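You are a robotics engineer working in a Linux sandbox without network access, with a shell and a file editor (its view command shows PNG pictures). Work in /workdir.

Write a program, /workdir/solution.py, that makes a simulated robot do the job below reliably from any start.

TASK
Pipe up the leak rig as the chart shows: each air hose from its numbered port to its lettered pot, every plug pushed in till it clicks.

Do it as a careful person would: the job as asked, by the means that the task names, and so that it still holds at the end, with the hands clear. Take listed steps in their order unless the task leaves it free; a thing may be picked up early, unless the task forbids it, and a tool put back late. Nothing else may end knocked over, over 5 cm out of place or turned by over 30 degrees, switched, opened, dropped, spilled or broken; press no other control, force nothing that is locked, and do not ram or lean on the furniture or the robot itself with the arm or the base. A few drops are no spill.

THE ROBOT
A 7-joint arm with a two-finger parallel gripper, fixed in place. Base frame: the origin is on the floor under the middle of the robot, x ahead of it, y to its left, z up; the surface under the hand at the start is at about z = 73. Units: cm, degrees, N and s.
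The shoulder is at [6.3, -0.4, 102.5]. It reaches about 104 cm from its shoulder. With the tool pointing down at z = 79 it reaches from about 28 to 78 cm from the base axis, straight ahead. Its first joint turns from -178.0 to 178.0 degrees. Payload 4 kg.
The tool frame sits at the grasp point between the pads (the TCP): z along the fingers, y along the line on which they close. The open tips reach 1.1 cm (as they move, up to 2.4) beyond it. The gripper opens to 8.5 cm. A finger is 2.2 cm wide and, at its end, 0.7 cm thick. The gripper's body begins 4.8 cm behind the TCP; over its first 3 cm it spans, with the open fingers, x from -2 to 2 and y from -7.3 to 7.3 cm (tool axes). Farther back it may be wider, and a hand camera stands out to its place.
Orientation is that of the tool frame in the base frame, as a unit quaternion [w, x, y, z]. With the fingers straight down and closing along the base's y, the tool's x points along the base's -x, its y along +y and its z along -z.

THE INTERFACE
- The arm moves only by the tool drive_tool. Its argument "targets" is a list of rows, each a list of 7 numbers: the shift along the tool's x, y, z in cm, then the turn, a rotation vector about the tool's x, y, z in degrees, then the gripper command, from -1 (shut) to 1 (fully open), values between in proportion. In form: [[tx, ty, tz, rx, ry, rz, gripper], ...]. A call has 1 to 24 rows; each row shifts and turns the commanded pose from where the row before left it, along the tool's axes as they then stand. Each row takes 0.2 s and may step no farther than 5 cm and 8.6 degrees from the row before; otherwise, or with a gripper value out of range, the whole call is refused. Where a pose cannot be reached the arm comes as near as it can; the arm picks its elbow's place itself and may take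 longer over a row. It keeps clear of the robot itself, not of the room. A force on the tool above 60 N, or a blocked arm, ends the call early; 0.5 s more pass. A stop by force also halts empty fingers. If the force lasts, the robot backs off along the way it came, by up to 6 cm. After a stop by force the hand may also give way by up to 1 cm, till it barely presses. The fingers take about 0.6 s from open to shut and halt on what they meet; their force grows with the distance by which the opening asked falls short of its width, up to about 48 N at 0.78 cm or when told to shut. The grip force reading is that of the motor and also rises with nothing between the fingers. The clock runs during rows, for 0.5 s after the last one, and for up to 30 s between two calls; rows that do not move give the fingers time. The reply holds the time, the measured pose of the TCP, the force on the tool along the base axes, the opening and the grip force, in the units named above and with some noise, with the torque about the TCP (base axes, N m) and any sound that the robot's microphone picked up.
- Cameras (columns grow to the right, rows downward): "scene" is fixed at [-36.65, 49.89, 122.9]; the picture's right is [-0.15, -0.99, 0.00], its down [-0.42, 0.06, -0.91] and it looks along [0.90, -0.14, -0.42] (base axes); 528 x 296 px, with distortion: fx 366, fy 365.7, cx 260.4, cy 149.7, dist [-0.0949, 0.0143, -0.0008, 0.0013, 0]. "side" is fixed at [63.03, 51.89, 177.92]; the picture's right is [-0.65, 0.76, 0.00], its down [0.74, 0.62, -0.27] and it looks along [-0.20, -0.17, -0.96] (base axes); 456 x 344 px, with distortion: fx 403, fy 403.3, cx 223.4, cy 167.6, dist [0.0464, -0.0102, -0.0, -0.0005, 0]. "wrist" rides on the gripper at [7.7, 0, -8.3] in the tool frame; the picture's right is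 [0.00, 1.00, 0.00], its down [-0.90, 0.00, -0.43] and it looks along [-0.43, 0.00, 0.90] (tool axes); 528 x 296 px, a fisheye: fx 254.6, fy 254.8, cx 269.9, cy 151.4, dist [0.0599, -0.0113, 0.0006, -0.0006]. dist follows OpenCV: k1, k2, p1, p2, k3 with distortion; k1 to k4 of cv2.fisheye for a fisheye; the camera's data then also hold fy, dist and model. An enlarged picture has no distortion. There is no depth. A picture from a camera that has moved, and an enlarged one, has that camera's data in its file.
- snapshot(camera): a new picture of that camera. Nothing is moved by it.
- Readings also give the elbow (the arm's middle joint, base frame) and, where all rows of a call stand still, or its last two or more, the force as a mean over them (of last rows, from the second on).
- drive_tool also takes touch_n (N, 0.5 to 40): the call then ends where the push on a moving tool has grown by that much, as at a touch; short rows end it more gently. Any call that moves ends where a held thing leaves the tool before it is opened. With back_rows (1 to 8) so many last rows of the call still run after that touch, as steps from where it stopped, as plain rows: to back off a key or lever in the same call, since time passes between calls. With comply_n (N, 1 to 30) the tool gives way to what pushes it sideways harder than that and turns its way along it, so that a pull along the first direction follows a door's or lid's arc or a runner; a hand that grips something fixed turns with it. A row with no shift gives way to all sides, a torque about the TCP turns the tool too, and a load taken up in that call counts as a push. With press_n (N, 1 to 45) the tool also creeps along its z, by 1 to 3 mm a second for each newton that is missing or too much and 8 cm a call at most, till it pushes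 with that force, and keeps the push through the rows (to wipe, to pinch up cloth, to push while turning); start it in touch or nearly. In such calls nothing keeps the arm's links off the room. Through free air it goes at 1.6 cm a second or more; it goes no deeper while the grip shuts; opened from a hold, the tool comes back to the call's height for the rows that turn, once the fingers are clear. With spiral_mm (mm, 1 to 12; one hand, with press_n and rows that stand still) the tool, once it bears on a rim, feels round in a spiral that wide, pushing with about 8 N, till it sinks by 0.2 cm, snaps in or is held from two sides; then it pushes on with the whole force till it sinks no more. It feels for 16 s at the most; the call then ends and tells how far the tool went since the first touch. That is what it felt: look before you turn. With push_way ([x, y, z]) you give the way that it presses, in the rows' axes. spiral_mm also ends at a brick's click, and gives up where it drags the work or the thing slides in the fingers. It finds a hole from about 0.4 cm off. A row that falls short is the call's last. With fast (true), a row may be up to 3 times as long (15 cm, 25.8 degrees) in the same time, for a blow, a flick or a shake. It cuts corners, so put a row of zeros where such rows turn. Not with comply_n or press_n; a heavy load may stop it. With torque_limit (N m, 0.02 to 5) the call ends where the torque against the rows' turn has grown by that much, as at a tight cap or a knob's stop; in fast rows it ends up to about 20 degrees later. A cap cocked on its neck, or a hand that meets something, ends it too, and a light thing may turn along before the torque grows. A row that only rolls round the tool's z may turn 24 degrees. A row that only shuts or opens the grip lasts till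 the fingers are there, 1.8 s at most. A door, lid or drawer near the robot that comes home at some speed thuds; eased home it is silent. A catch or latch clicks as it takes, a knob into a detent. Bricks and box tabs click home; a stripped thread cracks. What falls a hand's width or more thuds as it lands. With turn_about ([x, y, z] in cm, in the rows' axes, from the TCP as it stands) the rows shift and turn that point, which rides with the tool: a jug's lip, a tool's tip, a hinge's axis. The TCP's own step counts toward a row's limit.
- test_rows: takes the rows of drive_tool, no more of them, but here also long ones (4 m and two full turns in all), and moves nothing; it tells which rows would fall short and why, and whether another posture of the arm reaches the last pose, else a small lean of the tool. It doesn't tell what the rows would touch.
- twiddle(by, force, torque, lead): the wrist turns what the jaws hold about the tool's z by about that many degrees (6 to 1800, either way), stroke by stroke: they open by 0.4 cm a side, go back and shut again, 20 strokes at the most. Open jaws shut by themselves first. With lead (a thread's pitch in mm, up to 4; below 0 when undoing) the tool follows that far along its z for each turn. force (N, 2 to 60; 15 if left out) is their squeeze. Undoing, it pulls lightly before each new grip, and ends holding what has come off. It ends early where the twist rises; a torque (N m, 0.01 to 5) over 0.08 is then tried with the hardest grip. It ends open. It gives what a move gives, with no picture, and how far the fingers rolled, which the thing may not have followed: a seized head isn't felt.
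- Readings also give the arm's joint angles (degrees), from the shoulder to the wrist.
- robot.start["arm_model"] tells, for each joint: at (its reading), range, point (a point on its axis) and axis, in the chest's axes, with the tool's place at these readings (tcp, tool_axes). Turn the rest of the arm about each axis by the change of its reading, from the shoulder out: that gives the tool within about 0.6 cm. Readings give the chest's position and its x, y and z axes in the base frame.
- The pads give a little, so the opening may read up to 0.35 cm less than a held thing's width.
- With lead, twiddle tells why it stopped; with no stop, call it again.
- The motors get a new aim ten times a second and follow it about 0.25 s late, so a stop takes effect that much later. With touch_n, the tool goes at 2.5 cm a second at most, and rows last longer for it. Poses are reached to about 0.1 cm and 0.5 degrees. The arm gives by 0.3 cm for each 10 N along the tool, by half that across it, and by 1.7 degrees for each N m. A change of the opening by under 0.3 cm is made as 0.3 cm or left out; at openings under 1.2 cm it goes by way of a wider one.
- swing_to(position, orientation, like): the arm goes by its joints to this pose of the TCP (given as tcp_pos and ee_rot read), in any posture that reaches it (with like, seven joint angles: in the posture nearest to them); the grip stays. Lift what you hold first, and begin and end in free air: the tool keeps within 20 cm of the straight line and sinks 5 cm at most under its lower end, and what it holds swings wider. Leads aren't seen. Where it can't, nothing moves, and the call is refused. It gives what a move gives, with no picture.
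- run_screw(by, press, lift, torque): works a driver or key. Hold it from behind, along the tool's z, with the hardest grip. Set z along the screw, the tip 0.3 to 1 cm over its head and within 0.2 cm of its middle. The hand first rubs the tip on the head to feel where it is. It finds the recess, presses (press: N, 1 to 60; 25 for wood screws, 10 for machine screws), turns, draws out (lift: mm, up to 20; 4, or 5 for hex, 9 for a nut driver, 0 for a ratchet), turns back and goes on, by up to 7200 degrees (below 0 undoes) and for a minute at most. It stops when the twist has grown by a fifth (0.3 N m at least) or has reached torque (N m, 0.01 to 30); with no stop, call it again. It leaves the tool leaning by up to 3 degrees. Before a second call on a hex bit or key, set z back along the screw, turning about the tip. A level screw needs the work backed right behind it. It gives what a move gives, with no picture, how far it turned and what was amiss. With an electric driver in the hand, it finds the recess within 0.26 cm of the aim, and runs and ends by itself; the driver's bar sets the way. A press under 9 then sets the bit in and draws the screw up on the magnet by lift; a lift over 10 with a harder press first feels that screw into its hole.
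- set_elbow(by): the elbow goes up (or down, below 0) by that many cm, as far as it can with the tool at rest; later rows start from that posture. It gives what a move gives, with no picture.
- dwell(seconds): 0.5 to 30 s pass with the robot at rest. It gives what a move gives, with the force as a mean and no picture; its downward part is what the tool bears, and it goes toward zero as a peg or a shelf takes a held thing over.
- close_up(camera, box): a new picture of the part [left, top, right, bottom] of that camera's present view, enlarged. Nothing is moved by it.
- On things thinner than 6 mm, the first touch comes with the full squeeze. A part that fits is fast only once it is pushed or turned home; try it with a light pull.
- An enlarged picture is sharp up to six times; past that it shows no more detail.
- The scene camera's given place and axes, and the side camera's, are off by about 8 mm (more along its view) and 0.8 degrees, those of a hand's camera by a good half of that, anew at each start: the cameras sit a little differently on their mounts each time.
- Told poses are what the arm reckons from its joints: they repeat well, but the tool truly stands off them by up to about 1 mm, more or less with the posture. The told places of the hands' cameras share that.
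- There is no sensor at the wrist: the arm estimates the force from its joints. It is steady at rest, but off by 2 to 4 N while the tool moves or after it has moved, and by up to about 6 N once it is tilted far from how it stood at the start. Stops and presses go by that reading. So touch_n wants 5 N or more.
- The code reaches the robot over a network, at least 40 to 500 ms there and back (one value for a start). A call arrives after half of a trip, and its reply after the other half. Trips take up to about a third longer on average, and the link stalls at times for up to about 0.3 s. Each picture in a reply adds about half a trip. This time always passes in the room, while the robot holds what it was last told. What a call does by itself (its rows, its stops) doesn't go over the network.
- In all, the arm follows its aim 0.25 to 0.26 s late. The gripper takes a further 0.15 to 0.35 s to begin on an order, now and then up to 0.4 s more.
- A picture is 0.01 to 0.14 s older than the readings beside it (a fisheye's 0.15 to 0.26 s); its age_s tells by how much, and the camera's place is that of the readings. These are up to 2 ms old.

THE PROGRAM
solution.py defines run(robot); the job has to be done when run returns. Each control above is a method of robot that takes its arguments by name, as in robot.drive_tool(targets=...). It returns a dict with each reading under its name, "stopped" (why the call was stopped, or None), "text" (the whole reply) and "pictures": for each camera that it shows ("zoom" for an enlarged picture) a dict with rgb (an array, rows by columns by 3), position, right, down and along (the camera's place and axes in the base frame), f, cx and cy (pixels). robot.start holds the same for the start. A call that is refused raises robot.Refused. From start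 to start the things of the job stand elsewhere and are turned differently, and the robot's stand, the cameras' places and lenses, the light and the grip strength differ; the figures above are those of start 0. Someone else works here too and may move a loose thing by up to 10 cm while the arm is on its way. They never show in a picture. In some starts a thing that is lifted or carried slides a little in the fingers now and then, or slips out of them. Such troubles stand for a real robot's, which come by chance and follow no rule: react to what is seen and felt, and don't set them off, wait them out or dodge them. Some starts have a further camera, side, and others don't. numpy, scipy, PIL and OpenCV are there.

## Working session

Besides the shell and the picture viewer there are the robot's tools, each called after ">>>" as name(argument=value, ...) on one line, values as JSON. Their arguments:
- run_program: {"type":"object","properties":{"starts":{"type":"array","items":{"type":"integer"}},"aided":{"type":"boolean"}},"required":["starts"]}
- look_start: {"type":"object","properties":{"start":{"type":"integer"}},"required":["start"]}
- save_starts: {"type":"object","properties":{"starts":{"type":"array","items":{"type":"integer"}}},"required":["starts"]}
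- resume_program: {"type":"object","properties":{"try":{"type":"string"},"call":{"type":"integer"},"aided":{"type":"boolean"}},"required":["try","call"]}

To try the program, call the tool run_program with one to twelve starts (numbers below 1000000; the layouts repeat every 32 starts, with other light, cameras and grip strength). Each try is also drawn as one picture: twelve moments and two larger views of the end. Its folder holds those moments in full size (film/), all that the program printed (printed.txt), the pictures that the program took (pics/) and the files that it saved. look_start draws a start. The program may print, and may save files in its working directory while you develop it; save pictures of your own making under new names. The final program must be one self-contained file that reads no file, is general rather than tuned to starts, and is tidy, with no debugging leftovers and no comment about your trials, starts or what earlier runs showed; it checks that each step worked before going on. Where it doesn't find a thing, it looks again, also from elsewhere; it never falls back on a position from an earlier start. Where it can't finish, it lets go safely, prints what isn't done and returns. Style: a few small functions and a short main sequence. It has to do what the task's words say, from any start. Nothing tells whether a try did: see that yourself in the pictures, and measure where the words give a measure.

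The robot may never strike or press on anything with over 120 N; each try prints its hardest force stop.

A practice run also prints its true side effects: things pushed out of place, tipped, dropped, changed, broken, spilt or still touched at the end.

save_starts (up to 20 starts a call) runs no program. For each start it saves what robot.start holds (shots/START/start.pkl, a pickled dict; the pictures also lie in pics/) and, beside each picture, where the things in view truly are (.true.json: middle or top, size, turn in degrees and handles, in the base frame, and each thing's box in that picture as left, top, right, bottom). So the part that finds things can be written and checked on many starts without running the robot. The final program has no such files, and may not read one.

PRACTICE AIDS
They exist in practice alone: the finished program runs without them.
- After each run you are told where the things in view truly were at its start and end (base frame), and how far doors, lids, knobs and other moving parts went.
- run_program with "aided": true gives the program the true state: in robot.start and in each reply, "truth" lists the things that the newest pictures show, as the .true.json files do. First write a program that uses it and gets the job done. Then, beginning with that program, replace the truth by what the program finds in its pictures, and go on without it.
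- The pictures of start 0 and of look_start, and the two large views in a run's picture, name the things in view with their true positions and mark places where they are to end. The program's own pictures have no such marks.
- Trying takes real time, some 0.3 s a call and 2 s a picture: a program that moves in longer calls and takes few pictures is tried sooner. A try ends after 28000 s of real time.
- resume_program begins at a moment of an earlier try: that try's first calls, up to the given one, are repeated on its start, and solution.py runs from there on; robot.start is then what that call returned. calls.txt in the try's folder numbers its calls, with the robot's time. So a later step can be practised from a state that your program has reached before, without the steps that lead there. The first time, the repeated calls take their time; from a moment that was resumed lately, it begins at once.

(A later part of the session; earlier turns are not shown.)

```bash
cd /workdir && cat src/c_see.py
```

```text
# ---------------------------------------------------------------- seeing

class View:
    """An enlarged picture of the wrist camera, with the tool's pose when it was taken."""

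    def __init__(self, picture, tcp, tool, opening):
        self.rgb = picture["rgb"].astype(np.float32)
        self.f, self.centre = picture["f"], np.array([picture["cx"], picture["cy"]])
        self.tcp, self.tool, self.opening = tcp, tool, opening
        self.told = np.array(picture["position"]), frame(np.array(picture["along"]), np.array(picture["right"]))
        self.position, self.axes = self.told

    def corrected(self, error):
        """Allow for the way the camera sits on its mount: a shift and a turn in the tool frame."""
        self.position = self.told[0] + self.tool @ error[:3]
        self.axes = turn(self.tool @ error[3:]) @ self.told[1]
        return self

    def project(self, points):
        local = (points - self.position) @ self.axes
        return local[..., :2] / np.maximum(local[..., 2:], 0.1) * self.f + self.centre

    def ray(self, pixels):
        flat = (pixels - self.centre) / self.f
        return unit(np.concatenate([flat, np.ones_like(flat[..., :1])], axis=-1) @ self.axes.T)

    def on_level(self, pixels, height):
        ray = self.ray(pixels)
        return self.position + ray * (height - self.position[2]) / ray[..., 2:]

    def scale(self, points):
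        """Pixels to a cm at these points."""
        return self.f / np.maximum((points - self.position) @ self.axes[:, 2], 0.1)

    def sample(self, image, points, outside=0.0):
        """The image's values where the points show."""
        x, y = np.moveaxis(np.rint(self.project(points)).astype(int), -1, 0)
        inside = (x >= 0) & (y >= 0) & (x < image.shape[1]) & (y < image.shape[0])
        values = image[y * inside, x * inside].astype(np.float32)
        values[~inside] = outside
        return values

    @cached_property
    def balanced(self):
        """The picture relative to its paler half, which takes out brightness and colour cast."""
        pixels = self.rgb[::4, ::4].reshape(-1, 3)
        lowest = pixels.min(axis=1)
        return cv2.GaussianBlur(self.rgb, (0, 0), 0.6) / np.median(pixels[lowest >= np.percentile(lowest, 60)], axis=0)

    @cached_property
    def paint(self):
        """For each hose colour, for brass and for teal: how far each pixel has it, from 0 to 1."""
        red, green, blue = np.moveaxis(self.balanced + 0.04, -1, 0)
        brass = ramp(red / blue, 1.2, 1.6) * ramp(green / blue, 1.15, 1.4) * ramp(red / green, 0.9, 1.05)
        most, least = self.balanced.max(axis=-1), self.balanced.min(axis=-1)
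        return {"red": ramp(red / green, 1.35, 1.85) * ramp(green / blue, 1.7, 1.4),
                "yellow": brass, "brass": brass,
                "green": ramp(green / red, 1.1, 1.45) * ramp(green / blue, 1.08, 1.35),
                "blue": ramp(blue / red, 1.15, 1.55) * ramp(blue / green, 1.08, 1.28),
                "black": ramp(most, 0.68, 0.45) * ramp(most - least, 0.17, 0.1),
                "teal": ramp(green / red, 1.25, 1.5) * ramp(blue / green, 1.35, 1.25) * ramp(blue / green, 0.9, 1.0)}

    @cached_property
    def clear(self):
        """1 where the fingers don't hide the scene."""
        mask, spheres = np.ones(self.rgb.shape[:2], np.uint8), hand_spheres(self.opening)
        for side in (-1, 1):
            finger = spheres[(spheres[:, 1] * side > 0) & (spheres[:, 2] > -3)]
            corners = (finger[:, None, :3] + grid(*[(-1, 1)] * 3) * finger[:, None, 3:]).reshape(-1, 3)
            corners[:, 2] = np.minimum(corners[:, 2], 2.5 - 1.1 * (self.opening / FULL_OPENING) ** 3)
            pixels = self.project(corners @ self.tool.T + self.tcp).clip(-3000, 3000)
            cv2.fillConvexPoly(mask, cv2.convexHull(pixels.astype(np.int32)), 0)
        return mask


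def ramp(value, low, high):
    return np.clip((value - low) / (high - low), 0, 1)


def rings(view):
    """The pixels of the holes that have a brass ring round them."""
    red, green, blue = np.moveaxis(view.rgb + 4, -1, 0)
    brass = (np.minimum(red, green * 1.15) - blue) / red
    found = []
    for level in np.median(brass) + np.array([0.25, 0.33, 0.41]):
        contours, links = cv2.findContours((brass > level).astype(np.uint8), cv2.RETR_CCOMP, cv2.CHAIN_APPROX_NONE)
        for contour in (c for i, c in enumerate(contours) if links[0, i, 3] < 0 and len(c) >= 14):
            (x, y), size, _ = cv2.fitEllipse(contour)
            if min(size) < max(5, max(size) / 1.7) or cv2.contourArea(contour) < 0.7 * size[0] * size[1]:
                continue
            rows, columns = np.ogrid[:red.shape[0], :red.shape[1]]
            rows, columns = np.nonzero(np.hypot(columns - x, rows - y) < 0.37 * max(size))
            values = red[rows, columns]
            bright = np.percentile(values, 85)
            dark = np.clip(0.8 * bright - values, 0, 0.3 * bright)
            if dark.sum() > 0.03 * bright * len(values):
                hole = np.array([columns @ dark, rows @ dark]) / dark.sum()
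                if norm(hole - (x, y)) < 0.12 * max(size) and all(norm(hole - other) > 4 for other in found):
                    found.append(hole)
    return np.reshape(found, (-1, 2))


def match_rig(view, table):
    """From the pattern of rings in one picture: how many sockets show, and the rig's origin and axes."""
    model, holes = np.array(list(SOCKETS.values())), rings(view)
    levels = view.on_level(holes[:, None], table + model[:, 2:])
    best = (0, 0, None, None)
    for i, j, k in product(range(len(holes)), range(len(holes)), (0, 1, 2, 5, 6, 7)):
        step = levels[j, k + 2] - levels[i, k]
        if abs(norm(step) - 12) < 0.8:
            axes = frame(UP, step)
            origin = (levels[i, k] + levels[j, k + 2]) / 2 - axes @ model[k + 1]
            misses = norm(levels - (model @ axes.T + origin)).min(axis=0)
            score = np.clip(1 - (misses / 1.5) ** 2, 0, 1).sum() + 0.5 * unit(origin * [1, 1, 0]) @ axes[:, 1]
            if score > best[0]:
                best = (score, np.sum(misses < 1.2), origin, axes)
    return best[1:]


def find_rig(arm, bench):
    """Look down from high up, first where the hand is and then farther round, till the whole rig shows."""
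    first = bearing(arm.tcp)
    for radius, offset in product((58, 45, 70), (0, 28, -28, 56, -56, 84, -84)):
        spot = heading(first + offset) * radius + UP * bench.origin[2]
        for roll, enough in ((None, 10), (first, 10), (first + 120, 9), (first - 120, 9)):
            view = arm.look(spot, 0.2 * unit(spot * [1, 1, 0]) - UP, 50, 32, roll)
            count, origin, axes = match_rig(view, bench.origin[2]) if view else (0, None, None)
            if count >= enough:
                bench.origin, bench.axes, bench.found = origin, axes, True
                return
            if count < 6:
                break
            spot = origin + 6.5 * axes[:, 1]
    raise Trouble("the rig was not found")


def measure_rig(arm, bench):
    """Fit the rig's pose, and the camera's error, to the rings seen from several sides."""
    model, sightings = np.array(list(SOCKETS.values())), []
    for x, y, distance, roll in ((0, 0.1, 34, 90), (0.5, 0.1, 32, 0), (0, 0.6, 30, 90), (-0.5, 0.1, 32, 180),
                                 (0, 0, 28, 220), (0, 0.3, 38, -30), (0, -0.2, 28, 10)):
        view = arm.look(bench.world([0, 6.5, 5]), bench.axes @ [x, y, -1], distance, 17,
                        roll + bearing(bench.axes[:, 0]))
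        for hole in rings(view) if view else []:
            misses = norm(view.project(bench.world(model)) - hole) / view.scale(bench.world(model))
            if misses.min() < 2.2:
                sightings.append((view, misses.argmin(), hole))
    if np.bincount([sighting[1] for sighting in sightings], minlength=len(model)).min() < 2:
        raise Trouble("not all of the rig's sockets were seen")

    def errors(x):
        rows = []
        for view, socket, hole in sightings:
            point = frame(UP, heading(x[3])) @ model[socket] + x[:3]
            rows.append((view.corrected(x[4:]).project(point) - hole) / view.scale(point))
        return np.append(rows, x[4:] * 0.02)
    fit = least_squares(errors, [*bench.origin, bearing(bench.axes[:, 0]), *np.zeros(6)], loss="soft_l1", f_scale=0.03)
    bench.origin, bench.axes, arm.camera_error = fit.x[:3], frame(UP, heading(fit.x[3])), fit.x[4:]
    note("rig", fit.x.round(3), len(sightings), np.median(np.abs(fit.fun)), np.abs(fit.fun).max())
    if np.median(np.abs(fit.fun)) > 0.06:
        raise Trouble("the sockets seen don't fit the rig")


def board_axes(bearings):
    along = heading(bearings)
    lean = np.radians(CHART_LEAN)
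    return frame(np.cross(along, UP) * np.cos(lean) + UP * np.sin(lean), along)


def match_chart(view, bench):
    """The pose of the board that fits its teal header, white face and ten dots best, and how well."""
    teal, pale = view.paint["teal"], ramp(view.balanced.min(axis=-1), 0.5, 0.75)
    span = np.linspace(-20.3, 20.3, 9)
    marks = [(teal, grid(span, (27.4, 30.0)), 1), (1 - teal, grid(span, (26.2, 31.3)), 0.5),
             (1 - teal, grid((-21.7, 21.7), (27.6, 29.8)), 0.5), (pale, grid(span, (1.6, 26.2)), 0.7),
             (1 - pale, np.array(list(CHART_DOTS.values())), 1)]
    best = np.append(bench.world([0, 32, 0])[:2], bearing(bench.axes[:, 0]))
    for reach, step, swivel, blur in ((36, 2, 44, 5), (3, 0.5, 6, 2), (0.8, 0.2, 1.6, 1)):
        shifts = np.arange(-reach, reach + step / 2, step)
        poses = best + grid(shifts, shifts, np.arange(-swivel, swivel + step, 2 * step))
        origins, axes = np.insert(poses[:, :2], 2, bench.origin[2], axis=1), board_axes(poses[:, 2])
        score = 0
        for image, spots, weight in marks:
            points = spots @ axes[..., :2].transpose(0, 2, 1) + origins[:, None]
            shown = view.sample(view.clear, points)
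            values = view.sample(cv2.GaussianBlur(image, (0, 0), blur), points) * shown
            score += weight * values.sum(axis=1) / (0.8 * shown.sum(axis=1) + 0.2 * len(spots))
        best = poses[score.argmax()]
    return (origins[score.argmax()], axes[score.argmax()]), score.max() / sum(mark[2] for mark in marks)


def read_dots(view, chart):
    """For each colour the port and the pot that its line joins, or None if the dots aren't plain."""
    dots = chart[0] + np.array(list(CHART_DOTS.values())) @ chart[1][:, :2].T
    around = dots[:, None] + grid(*[(-0.3, 0, 0.3)] * 2) @ chart[1][:, :2].T
    shares = np.array([view.sample(view.paint[colour] * view.clear, around).mean(axis=1) for colour in COLOURS])
    ends = [[name for name, best, share in zip(CHART_DOTS, shares.argmax(axis=0), row) if best == i and share > 0.5]
            for i, row in enumerate(shares)]
    if all(len(pair) == 2 and pair[0].isdigit() and pair[1].isalpha() for pair in ends):
        return dict(zip(COLOURS, ends))
    return None


def find_chart(arm, bench):
    """Look behind the rig for the chart's board."""
    for x, slope in product((-5, -30, 20), (0.7, 1.1)):
        view = arm.look(bench.world([x, 36, 12]), bench.axes @ [0, 1, -slope], 58, 38, bearing(bench.axes[:, 1]))
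        chart, score = match_chart(view, bench) if view else (None, 0)
        if score > 0.75:
            bench.chart = chart
            return
    raise Trouble("the chart was not found")


def read_chart(arm, bench):
    """Which port and pot each hose joins."""
    for distance, slope, side in ((52, 0.3, 0), (46, 0.6, 0), (52, 0.3, 0.4), (52, 0.3, -0.4), (60, 0.8, 0)):
        origin, axes = bench.chart
        view = arm.look(origin + axes @ [-2, 15, 0], axes @ [side, 0, -1] - slope * UP, distance, 28, bearing(axes[:, 1]))
        chart, score = match_chart(view, bench) if view else (None, 0)
        routes = score > 0.8 and read_dots(view, chart)
        if routes:
            bench.chart = chart
            return routes
    raise Trouble("the chart could not be read")


def silhouette(origin, rays, centre, axis, blur):
    """How far each ray meets a plug's colour and its brass; centre and axis may hold several poses."""
    offset, cosine = centre - origin, axis @ rays.T
    sine = np.sqrt(np.clip(1 - cosine ** 2, 1e-3, 1))
    aside = np.abs(np.cross(axis, offset) @ rays.T) / sine
    along = (cosine * (offset @ rays.T) - np.sum(axis * offset, axis=-1, keepdims=True)) / sine

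    def part(start, end, radius):
        rim = np.sqrt(np.clip(radius ** 2 - aside ** 2, 0, None)) * np.abs(cosine)
        inside = np.minimum(radius - aside, rim + np.minimum(end * sine - along, along - start * sine))
        return ramp(inside, -blur, blur)
    barrel = np.maximum(part(BACK + 0.08, FRONT, BARREL_RADIUS), part(BACK, FRONT, 0.62))
    nose = np.maximum(part(FRONT, TIP - 0.12, NOSE_RADIUS), part(FRONT, TIP, 0.24))
    tail = np.maximum(part(TAIL + 0.33, BACK, 0.37), part(TAIL, BACK, 0.31))
    hose, away = part(TAIL - 2.2, TAIL, HOSE_RADIUS), cosine > 0
    brass = np.maximum(np.minimum(nose, 1 - barrel * away), np.minimum(tail, 1 - np.where(away, hose, barrel)))
    return np.minimum(barrel + nose + tail + hose, 1) - brass, brass


class Patch:
    """The pixels round a plug in one view."""

    def __init__(self, view, colour, spacing, centre, axis=None):
        steps = np.arange(-4, 4, spacing)
        flat = grid(steps, steps)
        if axis is not None:
            shown = axis @ view.axes[:, :2]
            flat = flat[(norm(across(flat, unit(shown))) < 1.5) & (flat @ unit(shown) > TAIL * norm(shown) - 1)]
        points = centre + flat[norm(flat) < 4] @ view.axes[:, :2].T
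        points = points[view.sample(view.clear, points) > 0]
        self.origin, self.rays, self.area = view.position, view.ray(np.rint(view.project(points))), spacing ** 2
        blur = spacing * view.scale(centre) / 2
        self.seen = [view.sample(cv2.GaussianBlur(view.paint[name], (0, 0), blur), points) for name in (colour, "brass")]
        self.blur, self.like_brass = spacing * 1.1, colour == "yellow"

    def expected(self, centre, axis):
        colour, brass = silhouette(self.origin, self.rays, centre, axis, self.blur)
        return (colour + brass,) * 2 if self.like_brass else (colour, brass)

    def errors(self, centre, axis):
        return np.concatenate([(expected - seen) * weight for expected, seen, weight
                               in zip(self.expected(centre, axis), self.seen, (1.0, 1.5))], axis=-1)

    def agreement(self, centre, axis):
        """Areas seen and expected: of the colour, of the brass, and of a bare margin round the plug."""
        colour, brass = silhouette(self.origin, self.rays, centre, axis, 0.02)
        margin = (sum(silhouette(self.origin, self.rays, centre, axis, 0.5)) > 0) & (colour + brass == 0)
        return np.array([[colour @ self.seen[0], brass @ self.seen[1], margin @ (1 - self.seen[0])],
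                         [colour.sum(), brass.sum(), margin.sum()]]) * self.area


def quality(patches, centre, axis):
    """From 0 to 1: how well a plug at this pose shows in the patches."""
    seen, expected = sum(patch.agreement(centre, axis) for patch in patches)
    return np.prod(ramp(seen / (expected + 0.05), np.array([0.45, 0.1, 0.1]), np.array([0.93, 0.7, 0.85])))


def fit_plug(views, plug, stiffness=0.1, spacings=(0.16, 0.07), nod=0.1):
    """Move a plug's pose till its outline fits the views.

    The stiffness holds it to where it was; nod does that for its tilt toward the first camera."""
    sideways = frame(plug.axis, np.cross(plug.axis, plug.centre - views[0].position))[:, :2]
    x, weights = np.zeros(5), np.array([stiffness] * 4 + [nod])

    def pose(x):
        return plug.centre + x[:3], unit(plug.axis + sideways @ x[3:] / 2)
    for spacing in spacings:
        patches = [Patch(view, plug.colour, spacing, *pose(x)) for view in views]
        x = least_squares(lambda x: np.concatenate([*[p.errors(*pose(x)) * spacing for p in patches], x * weights]),
                          x, max_nfev=15, ftol=1e-4).x
    return Plug(plug.colour, *pose(x), quality(patches, *pose(x)))


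def plug_at(views, colour, middle):
    """The plug whose barrel has its middle about here."""
    axes = np.vstack([heading(np.arange(0, 360, 12 / np.cos(tilt))) * np.cos(tilt) + UP * np.sin(tilt)
                      for tilt in np.radians([-84, -66, -48, -30, -14, 0, 20, 45])])
    centres = middle - axes * (FRONT + BACK) / 2
    cost = sum(np.sum(Patch(view, colour, 0.3, middle).errors(centres, axes) ** 2, axis=1) for view in views)
    best = fit_plug(views, Plug(colour, centres[cost.argmin()], axes[cost.argmin()], 0), spacings=(0.16,))
    return fit_plug(views, best) if best.quality > 0.1 else best


def depths(view, colour, pixels_per_cm):
    """For each pixel: how far it lies inside (above 0) or outside the slim things of that colour."""
    mask = ((view.paint[colour] > 0.5) & (view.clear > 0)).astype(np.uint8)
    size = int(3.8 * pixels_per_cm) | 1
    mask -= cv2.morphologyEx(mask, cv2.MORPH_OPEN, np.ones((size, size), np.uint8))
    mask = cv2.morphologyEx(mask, cv2.MORPH_CLOSE, np.ones((3, 3), np.uint8))
    return cv2.distanceTransform(mask, cv2.DIST_L2, 5) - cv2.distanceTransform(1 - mask, cv2.DIST_L2, 5)


def can_be(bench, plug):
    """Whether a plug could be there: clear of solid things, or standing in a free socket."""
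    tip = plug.centre + TIP * plug.axis
    standing = plug.axis[2] < -0.9 and any(norm(tip - bench.socket(name) + 0.6 * UP) < 0.9
                                           for name in SOCKETS if name not in bench.seated)
    return standing or np.all(bench.distance(plug.centre + np.outer([BACK, FRONT, TIP], plug.axis)) > [0.4, 0.4, -0.3])


def plugs_among(views, bench, colour, cores):
    """The plugs that explain the points at which the views show something thick."""
    fits = []
    while len(cores) and len(fits) < 12:
        middle = cores[cKDTree(cores).query_ball_point(cores, 0.9, return_length=True).argmax()]
        plug = plug_at(views, colour, middle)
        fits.append(plug._replace(quality=plug.quality * can_be(bench, plug)))
        taken = norm(cores - middle) < 0.8
        if fits[-1].quality > 0.8:
            taken |= (norm(across(cores - plug.centre, plug.axis)) < 1.0) & (norm(cores - plug.centre) < 2.6)
        cores = cores[~taken]
    plugs = []
    for plug in sorted(fits, key=lambda fit: -fit.quality):
        if plug.quality > 0.4 and all(norm(plug.centre - other.centre) > 1.3 for other in plugs):
            plugs.append(plug)
    return plugs[:2]


def hose_points(bench, colour, points):
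    """Those points that lie on the table or, for a hose that is plugged in, hang together as a piece of it."""
    keep = points[:, 2] < bench.origin[2] + 2
    if colour in bench.seated.values() and len(points):
        tree = cKDTree(points)
        labels = connected_components(tree.sparse_distance_matrix(tree, 0.75))[1]
        keep |= np.bincount(labels)[labels] > 80
    return points[keep & (bench.distance(points) > 0.15)]


def read_scene(views, bench, spot, field, wanted):
    """The loose plugs of the wanted colours round the spot; the bench learns where all hoses run."""
    steps = np.arange(-field, field, 0.4)
    voxels = grid(steps, steps, np.arange(0.3, 22 if bench.seated else 9, 0.4))
    voxels = voxels[norm(voxels[:, :2]) < field] + [*spot[:2], bench.origin[2]]
    visible = np.array([view.sample(view.clear, voxels) > 0 for view in views])
    voxels, visible = voxels[visible.sum(axis=0) >= 2], visible[:, visible.sum(axis=0) >= 2]
    depth = np.array([view.sample(np.dstack([depths(view, colour, view.scale(spot)) for colour in COLOURS]), voxels).T
                      / view.scale(voxels) for view in views])
    plugs = []
    for colour, inside in zip(COLOURS, depth.transpose(1, 0, 2)):
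        near = voxels[np.all(visible & (inside > -0.15), axis=0)]
        known = bench.hoses.get(colour, np.empty((0, 3)))
        unseen = ~np.all([view.sample(view.clear, known) for view in views], axis=0)
        bench.hoses[colour] = np.vstack([known[unseen | (norm((known - spot)[:, :2]) > field)],
                                         hose_points(bench, colour, near)])
        if colour in wanted:
            thick = np.where(visible, ramp(inside, 0.25, 0.55), 0.4)
            cores = voxels[(thick.mean(axis=0) > 0.6) & (np.sort(thick, axis=0)[-2] > 0.6)]
            plugs += plugs_among(views, bench, colour, cores[bench.distance(cores) > 0.4])
    return plugs


def views_of(arm, spot, field, swivel=0):
    """Three pictures of the field (a radius) round a spot, from different sides; or none."""
    away, views = bearing(spot - arm.chain.shoulder) + swivel, []
    if arm.opening < FULL_OPENING:
        arm.grip(FULL_OPENING)
    for angle, tilt in ((0, 0.55), (105, 0.35), (-105, 0.35), (60, 0.7), (-60, 0.7)):
        view = arm.look(spot, heading(away + angle) * tilt - UP, max(28, 1.8 * field), field)
        views += [view] if view else []
        if len(views) == 3:
            return views
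    return []


def scan(arm, bench, spot, field, wanted, swivel=0):
    """Look at a spot and return the loose plugs of the wanted colours."""
    views = views_of(arm, spot, field, swivel)
    plugs = read_scene(views, bench, spot, field, wanted) if views else []
    bench.last_seen.update({plug.colour: plug.centre for plug in reversed(plugs)})
    return plugs


def survey(arm, bench):
    """Look either side of the rig for the hoses; where they lie, there is table."""
    for side in (-1, 1):
        scan(arm, bench, bench.world([side * 29, 7, 0]), 22, COLOURS)
    low = bench.soft()[bench.soft()[:, 2] < bench.origin[2] + 1]
    lying = low[cKDTree(low).query_ball_point(low, 1.0, return_length=True) > 4] if len(low) else low
    plate = bench.world(grid((-15.7, 15.7), (-4.9, 16.9), (0,)))
    bench.edges = ConvexHull(np.vstack([plate, bench.chart[0], lying])[:, :2]).equations


def bare_stretches(bench, colour):
    """The middles and directions of the thin, straight bits of a hose."""
    points, found = bench.hoses.get(colour, np.empty((0, 3))), []
    for point in points[bench.distance(points, table=False) > 1.2]:
        if all(norm(point - middle) > 1.5 for middle, _ in found):
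            near = points[norm(points - point) < 2.2]
            spread, axes = np.linalg.eigh(np.cov(near.T, bias=True) + 1e-6 * np.eye(3))
            if len(near) > 15 and spread[0] < 0.1 and spread[1] < 0.33 and spread[2] > 1.1:
                found.append((near.mean(axis=0), axes[:, 2]))
    return np.reshape(found, (-1, 2, 3))


def hose_end(bench, colour, anchor):
    """The farthest bit that shows of a hose, or None."""
    middles = bare_stretches(bench, colour)[:, 0]
    if len(middles) < 3:
        return None
    return middles[norm((middles - (bench.socket(anchor) if anchor else bench.origin))[:, :2]).argmax()]


def left_standing(arm, bench, colour, swivel):
    """The plug of this hose that was left in a socket short of its click, if it still stands there."""
    spot = bench.socket(bench.unclicked[colour]) + (FRONT + 0.5) * UP
    views = views_of(arm, spot, 13, swivel)
    if views:
        read_scene(views, bench, spot, 13, [])
        plug = fit_plug(views, Plug(colour, spot, -UP, 0), stiffness=1.0, nod=1.0)
        note("  standing", (plug.centre - spot) @ bench.axes, plug.axis @ bench.axes, plug.quality.round(2))
        if plug.quality > 0.1 and can_be(bench, plug):
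            return [plug]
    return []


def find_plugs(arm, bench, colour, anchor, swivel):
    """The loose plugs of a hose, sought where it last lay and then all round; none if only the hose itself shows."""
    plugs = colour in bench.unclicked and (left_standing(arm, bench, colour, swivel)
                                           or left_standing(arm, bench, colour, swivel + 50))
    if plugs:
        return plugs
    bench.unclicked.pop(colour, None)
    last = bench.last_seen.pop(colour, bench.origin)
    first = ((2 * last + bench.socket(anchor)) / 3 + 2 * UP, 18) if anchor else (last, 13 + 3 * min(len(bench.tried), 3))
    around = bench.world([(0, 6, 2), (-29, 7, 0), (29, 7, 0), (0, 26, 0), (30, 28, 0), (-30, 28, 0), (50, 8, 0)])
    for spot, field in [first, *[(spot, 20) for spot in around[np.argsort(norm(around - last))]]]:
        plugs = scan(arm, bench, spot, field, [colour], swivel)
        end = None if plugs else hose_end(bench, colour, anchor)
        if end is not None:
            plugs = scan(arm, bench, (end + spot) / 2, 22, [colour], swivel + 50)
            end = hose_end(bench, colour, anchor)
        if plugs or end is not None:
            bench.last_seen.setdefault(colour, end)
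            return plugs
    raise Trouble(f"the {colour} hose was not found")


def sits_home(views, bench, socket):
    """Whether the views show the plug standing right down on this socket."""
    home = Plug(bench.seated[socket], bench.socket(socket) + FRONT * UP, -UP, 0)
    seen = fit_plug(views, home, stiffness=1.0, nod=1.0)
    note("  home", socket, (seen.centre - home.centre) @ bench.axes, seen.axis @ bench.axes, seen.quality.round(2))
    return seen.quality > 0.05 and norm(seen.centre - home.centre) < 0.35


def inspect_rig(arm, bench):
    """See how the hoses now run over the rig, and strike off any plug that is not home in two looks."""
    spot = bench.world([0, 6.5, 9])
    views = views_of(arm, spot, 19)
    for socket in [name for name in bench.seated if not (views and sits_home(views, bench, name))]:
        closer = views_of(arm, bench.socket(socket) + 2 * UP, 8, swivel=40)
        if closer and not sits_home(closer, bench, socket):
            print(f"the plug is not home in socket {socket}")
            bench.last_seen[bench.seated.pop(socket)] = bench.socket(socket)
    if views:
        read_scene(views, bench, spot, 19, [])
```

```bash
cd /workdir && cat src/d_plan.py
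```

```text
# ---------------------------------------------------------------- planning

def hold_at(slant, depth=0.6, proud=True):
    """A plug at a slant to the fingers, its axis that deep inside their corner.

    It is held by its middle, or with the barrel's front proud of the fingers so that it can be pushed home."""
    sine, cosine = np.sin(np.radians(slant)), np.cos(np.radians(slant))
    axis, back = np.array([sine, 0, cosine]), np.array([cosine, 0, -sine])
    along = (FINGER_CORNERS @ axis).max() + 0.4 - FRONT if proud else 1.4 * cosine - (FRONT + BACK) / 2
    return Hold(axis * along + back * ((FINGER_CORNERS @ back).min() + depth + 0.1), axis)


def pivoted(hold, angle, about=0.0):
    """The hold with the plug turned between the pads, about a point of its axis."""
    axis = turn([0, angle, 0]) @ hold.axis
    return Hold(hold.centre + about * (hold.axis - axis), axis)


def tip_of(hold):
    return hold.centre + TIP * hold.axis


def lead(hold):
    """How far the plug's tip is ahead of the fingers."""
    return ((tip_of(hold) - FINGER_CORNERS) @ hold.axis).min()


def tool_holding(hold, axis, side):
    """The tool's axes when the held plug points along the axis and the hand leans to that side of it."""
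    return frame(axis, side) @ frame(hold.axis, -UP).T


def way_up(tool):
    """As near to straight up as the fingers can go without brushing what is between them."""
    return unit(across(UP, tool[..., 1]))


def hand_room(bench, tcp, tool, opening):
    """For hand poses: the room from solid things, and a cost for coming near them with the hand's body."""
    spheres = hand_spheres(opening)
    gaps = bench.distance(placed(spheres, tcp, tool)) - spheres[:, 3]
    return gaps.min(axis=-1), 2 * np.clip(1.2 - gaps[..., spheres[:, 2] < -3].min(axis=-1), 0, None)


def hand_brushing(bench, tcp, tool, opening, soft):
    spheres = hand_spheres(opening)
    return bench.brushing(placed(spheres, tcp, tool), spheres[:, 3] + 0.3, soft)


def best_insertion(arm, bench, hold, socket, far_end, whim):
    """The side to which the hand leans over a socket and the posture a little above it; or None."""
    leans, hose_way = heading(np.arange(0, 360, 10)), unit((far_end - bench.socket(socket)) * [1, 1, 0])
    tool = tool_holding(hold, -UP, leans)
    tcp = bench.socket(socket) + UP * max(FRONT, TIP - lead(hold)) - tool @ hold.centre
    room, tight = hand_room(bench, tcp + 0.3 * UP, tool, 2.6)
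    brushed = hand_brushing(bench, tcp + np.outer([0, 2, 5], UP)[:, None], tool, 2.6, bench.soft()).mean(axis=0)
    costs = tight + 1.2 * brushed + 2 * np.clip(leans @ hose_way + 0.3, 0, None) ** 2 + 0.5 * leans @ whim
    best = arm.best_posture(tcp + 4 * UP, tool, np.where(room > 0, costs, np.inf), margin=None)
    return Insertion(leans[best[0]], *best[1:]) if best and lead(hold) > 0.8 else None


def inserting_holds(arm, bench, socket, far_end, whim):
    """The slanted holds with which a plug can be put into the socket, and their costs."""
    insertions = {slant: best_insertion(arm, bench, hold_at(slant), socket, far_end, whim)
                  for slant in (20, 28, 35, 42, 50, 58, 66)}
    costs = {slant: insertion.cost for slant, insertion in insertions.items() if insertion}
    return [(hold_at(slant, depth), cost - min(costs.values()) + abs(slant - 38) / 15 + 1 - depth)
            for slant, cost in costs.items() for depth in (0.6, 1.0)]


def level_hold(slant, depth, side, shift=0.0):
    """A hold by the barrel's middle, or that far behind it, with the camera on one side or the other."""
    centre, axis = np.array(hold_at(slant, depth, proud=False)) * [side, side, 1]
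    return Hold(centre + shift * axis, axis)


def moving_holds():
    """The holds with which a plug can be carried, and their costs."""
    return [(level_hold(slant, depth, side, shift), abs(slant - 90) / 40 + 1 - depth + 2 * abs(shift))
            for slant, depth, side, shift in product(range(60, 136, 15), (0.3, 0.6), (1, -1), (0, 0.8, -0.8))]


def grasps_of(bench, plug, hold, opening):
    """The ways to come to a plug for this hold: directions out, tool axes, TCPs and costs."""
    rolls = np.array([0, 7, -7, 14, -14, *range(22, 345, 15)])
    sides = turn(np.outer(rolls, plug.axis)) @ unit(across(UP + 0.01 * bench.axes[:, 0], plug.axis))
    tool = tool_holding(hold, plug.axis, sides)
    tcp = plug.centre - tool @ hold.centre
    good = (tool[:, 2, 2] < -0.3) & (np.abs(tool[:, 2, 1]) < 0.75) & (hand_room(bench, tcp, tool, opening)[0] > 0.04)
    outs = np.vstack([way_up(tool[good]), sides[good], -tool[good, :, 2]])
    tool, tcp = np.tile(tool[good], (3, 1, 1)), np.tile(tcp[good], (3, 1))
    path = tcp + np.array([0, 0.7, 2, 4, 6])[:, None, None] * outs
    room, tight = hand_room(bench, path, tool, opening)
    own, others = bench.hoses.get(plug.colour, np.empty((0, 3))), bench.soft(without=plug.colour)
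    own = own[(norm(across(own - plug.centre, plug.axis)) > 1.25) | (np.abs((own - plug.centre) @ plug.axis + 0.5) > 3.2)]
    brushed = sum(weight * hand_brushing(bench, path, tool, opening, soft) for weight, soft in ((5, own), (2, others)))
    pads = placed(grid((-0.8, 0, 0.8), (-1, 1), (2.0, 1.2, 0.4, -0.4, -1.1)), tcp, tool)
    pinched = bench.brushing(pads, np.full(30, 0.5), np.vstack([own, others]))
    costs = brushed.mean(axis=0) + tight[0] + 2 * (pinched + np.abs(tool[:, 2, 1])) + 1 - outs[:, 2]
    return zip(*(values[room.min(axis=0) > 0.04] for values in (outs, tool, tcp, costs)))


def best_grasp(arm, bench, plugs, holds, whim):
    """The best way to take one of the plugs with one of the holds, or None."""
    options = []
    for plug, (hold, hold_cost), opening in product(plugs, holds, (3.4, 2.6, 2.0)):
        failures = sum(norm(plug.centre - place) < 2 for place in bench.tried)
        extra = hold_cost + (3.4 - opening) ** 2 / 2 + 2 * (1 - plug.quality) + 3 * failures
        options += [(plug, hold, opening, out, tool, tcp, cost + extra + tool[:, 2] @ whim)
                    for out, tool, tcp, cost in grasps_of(bench, plug, hold, opening)
                    if arm.chain.stretch(np.array([tcp, tcp + 3 * out]), tool).max() < 0.985]
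    options = sorted(options, key=lambda option: option[-1])[:400]
    best = options and arm.best_posture(*(np.array([option[i] for option in options]) for i in (5, 4, 6)), margin=None)
    return Grasp(*options[best[0]][:5], *best[1:]) if best else None


def best_pinch(arm, bench, colour, ends, whim):
    """The best way to take the hose itself, a little way from one of these ends; or None."""
    stretches = []
    for (middle, axis), end in product(bare_stretches(bench, colour), ends):
        if middle[2] < bench.origin[2] + 0.8:
            middle, axis = np.append(middle[:2], bench.origin[2] + HOSE_RADIUS), unit(axis * [1, 1, 0])
        if 3.5 < norm(end - middle) < 8.5:
            stretches.append(Plug(colour, middle, axis * np.sign(axis @ (end - middle)), 2 - norm(end - middle) / 4))
    holds = [(level_hold(slant, depth, side), abs(slant - 90) / 40 - depth)
             for slant, depth, side in product((70, 90, 110), (0.06, 0.6), (1, -1))]
    return best_grasp(arm, bench, stretches, holds, whim)


def crowding(bench, points, colour):
    """A cost for laying a hose along these points: near other hoses, solid things or the table's edge."""
    soft = bench.soft(without=colour)
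    hoses = cKDTree(soft).query(points)[0] if len(soft) else np.inf
    return (np.clip(5 - hoses, 0, None) + np.clip(6 - bench.distance(points, table=False), 0, None)
            + 2 * np.clip(2 - bench.inland(points), 0, None)).mean(axis=-1)


def awkward_to_take(arm, bench, spots, axes, hold=hold_at(42)):
    """A cost for holding plugs that lie at these spots."""
    tool = tool_holding(hold, axes, UP)
    tcp = spots - tool @ hold.centre
    room = hand_room(bench, tcp + 0.3 * UP, tool, 3.4)[0]
    return 36 * np.clip(np.abs(arm.chain.stretch(tcp, tool) - 0.65) - 0.16, 0, None) + 6 * (room < 0.2)


def trailing_ways(arm, bench, colour, socket, whim):
    """The ways in which a hose in this socket could lie out on the table, best first, with their costs."""
    axes, anchor = heading(np.arange(0, 360, 7.5)), bench.socket(socket)
    corridor = far_end_of(bench, socket, axes[:, None], np.array([17, 20, 22, 24, 27])[:, None])
    overhead = anchor + axes[:, None] * np.array([4, 7, 10, 13])[:, None] + np.outer([6, 6, 4, 1], UP)
    costs = (crowding(bench, corridor, colour) + awkward_to_take(arm, bench, far_end_of(bench, socket, axes), axes)
             + 0.3 * bench.brushing(overhead, np.full(4, 3.0), bench.soft(without=colour)) + axes @ whim)
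    return axes[np.argsort(costs)], np.sort(costs)


def far_end_of(bench, socket, way, reach=22):
    """Where the far plug lies when a hose runs from the socket that way."""
    return np.append(bench.socket(socket)[:2], bench.origin[2] + BARREL_RADIUS) + reach * way


def staging_spots(arm, bench, colour, hold, whim):
    """Places and directions for laying a loose hose out within easy reach, best first, with their costs."""
    choice = grid(np.arange(-45, 46, 3), np.arange(-6, 25, 3), np.arange(0, 360, 20))
    spots, axes = bench.world(np.insert(choice[:, :2], 2, BARREL_RADIUS, axis=1)), heading(choice[:, 2])
    free = (bench.inland(spots) > 0) & (bench.distance(spots, table=False) > 4)
    spots, axes = spots[free], axes[free]
    corridor = spots[:, None] + axes[:, None] * np.array([2, 0, 0, -2, -5, -9, -13, -17])[:, None]
    costs = (crowding(bench, corridor, colour) + awkward_to_take(arm, bench, spots, axes)
             + norm(spots - arm.tcp) / 60 + 0.3 * axes @ whim)
    order = np.argsort(costs + np.clip(awkward_to_take(arm, bench, spots, axes, hold) - 3, 0, None))[:60]
    return spots[order], axes[order], costs[order]


def hose_order(routes):
    """Hoses that keep to the middle come first; each starts at its outer end, so that the other trails clear."""
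    def outward(name):
        return abs(SOCKETS[name][0]), name.isalpha()
    ends = {colour: sorted(pair, key=outward, reverse=True) for colour, pair in routes.items()}
    return sorted(ends.items(), key=lambda item: (outward(item[1][0])[0], outward(routes[item[0]][1])[0]))
```

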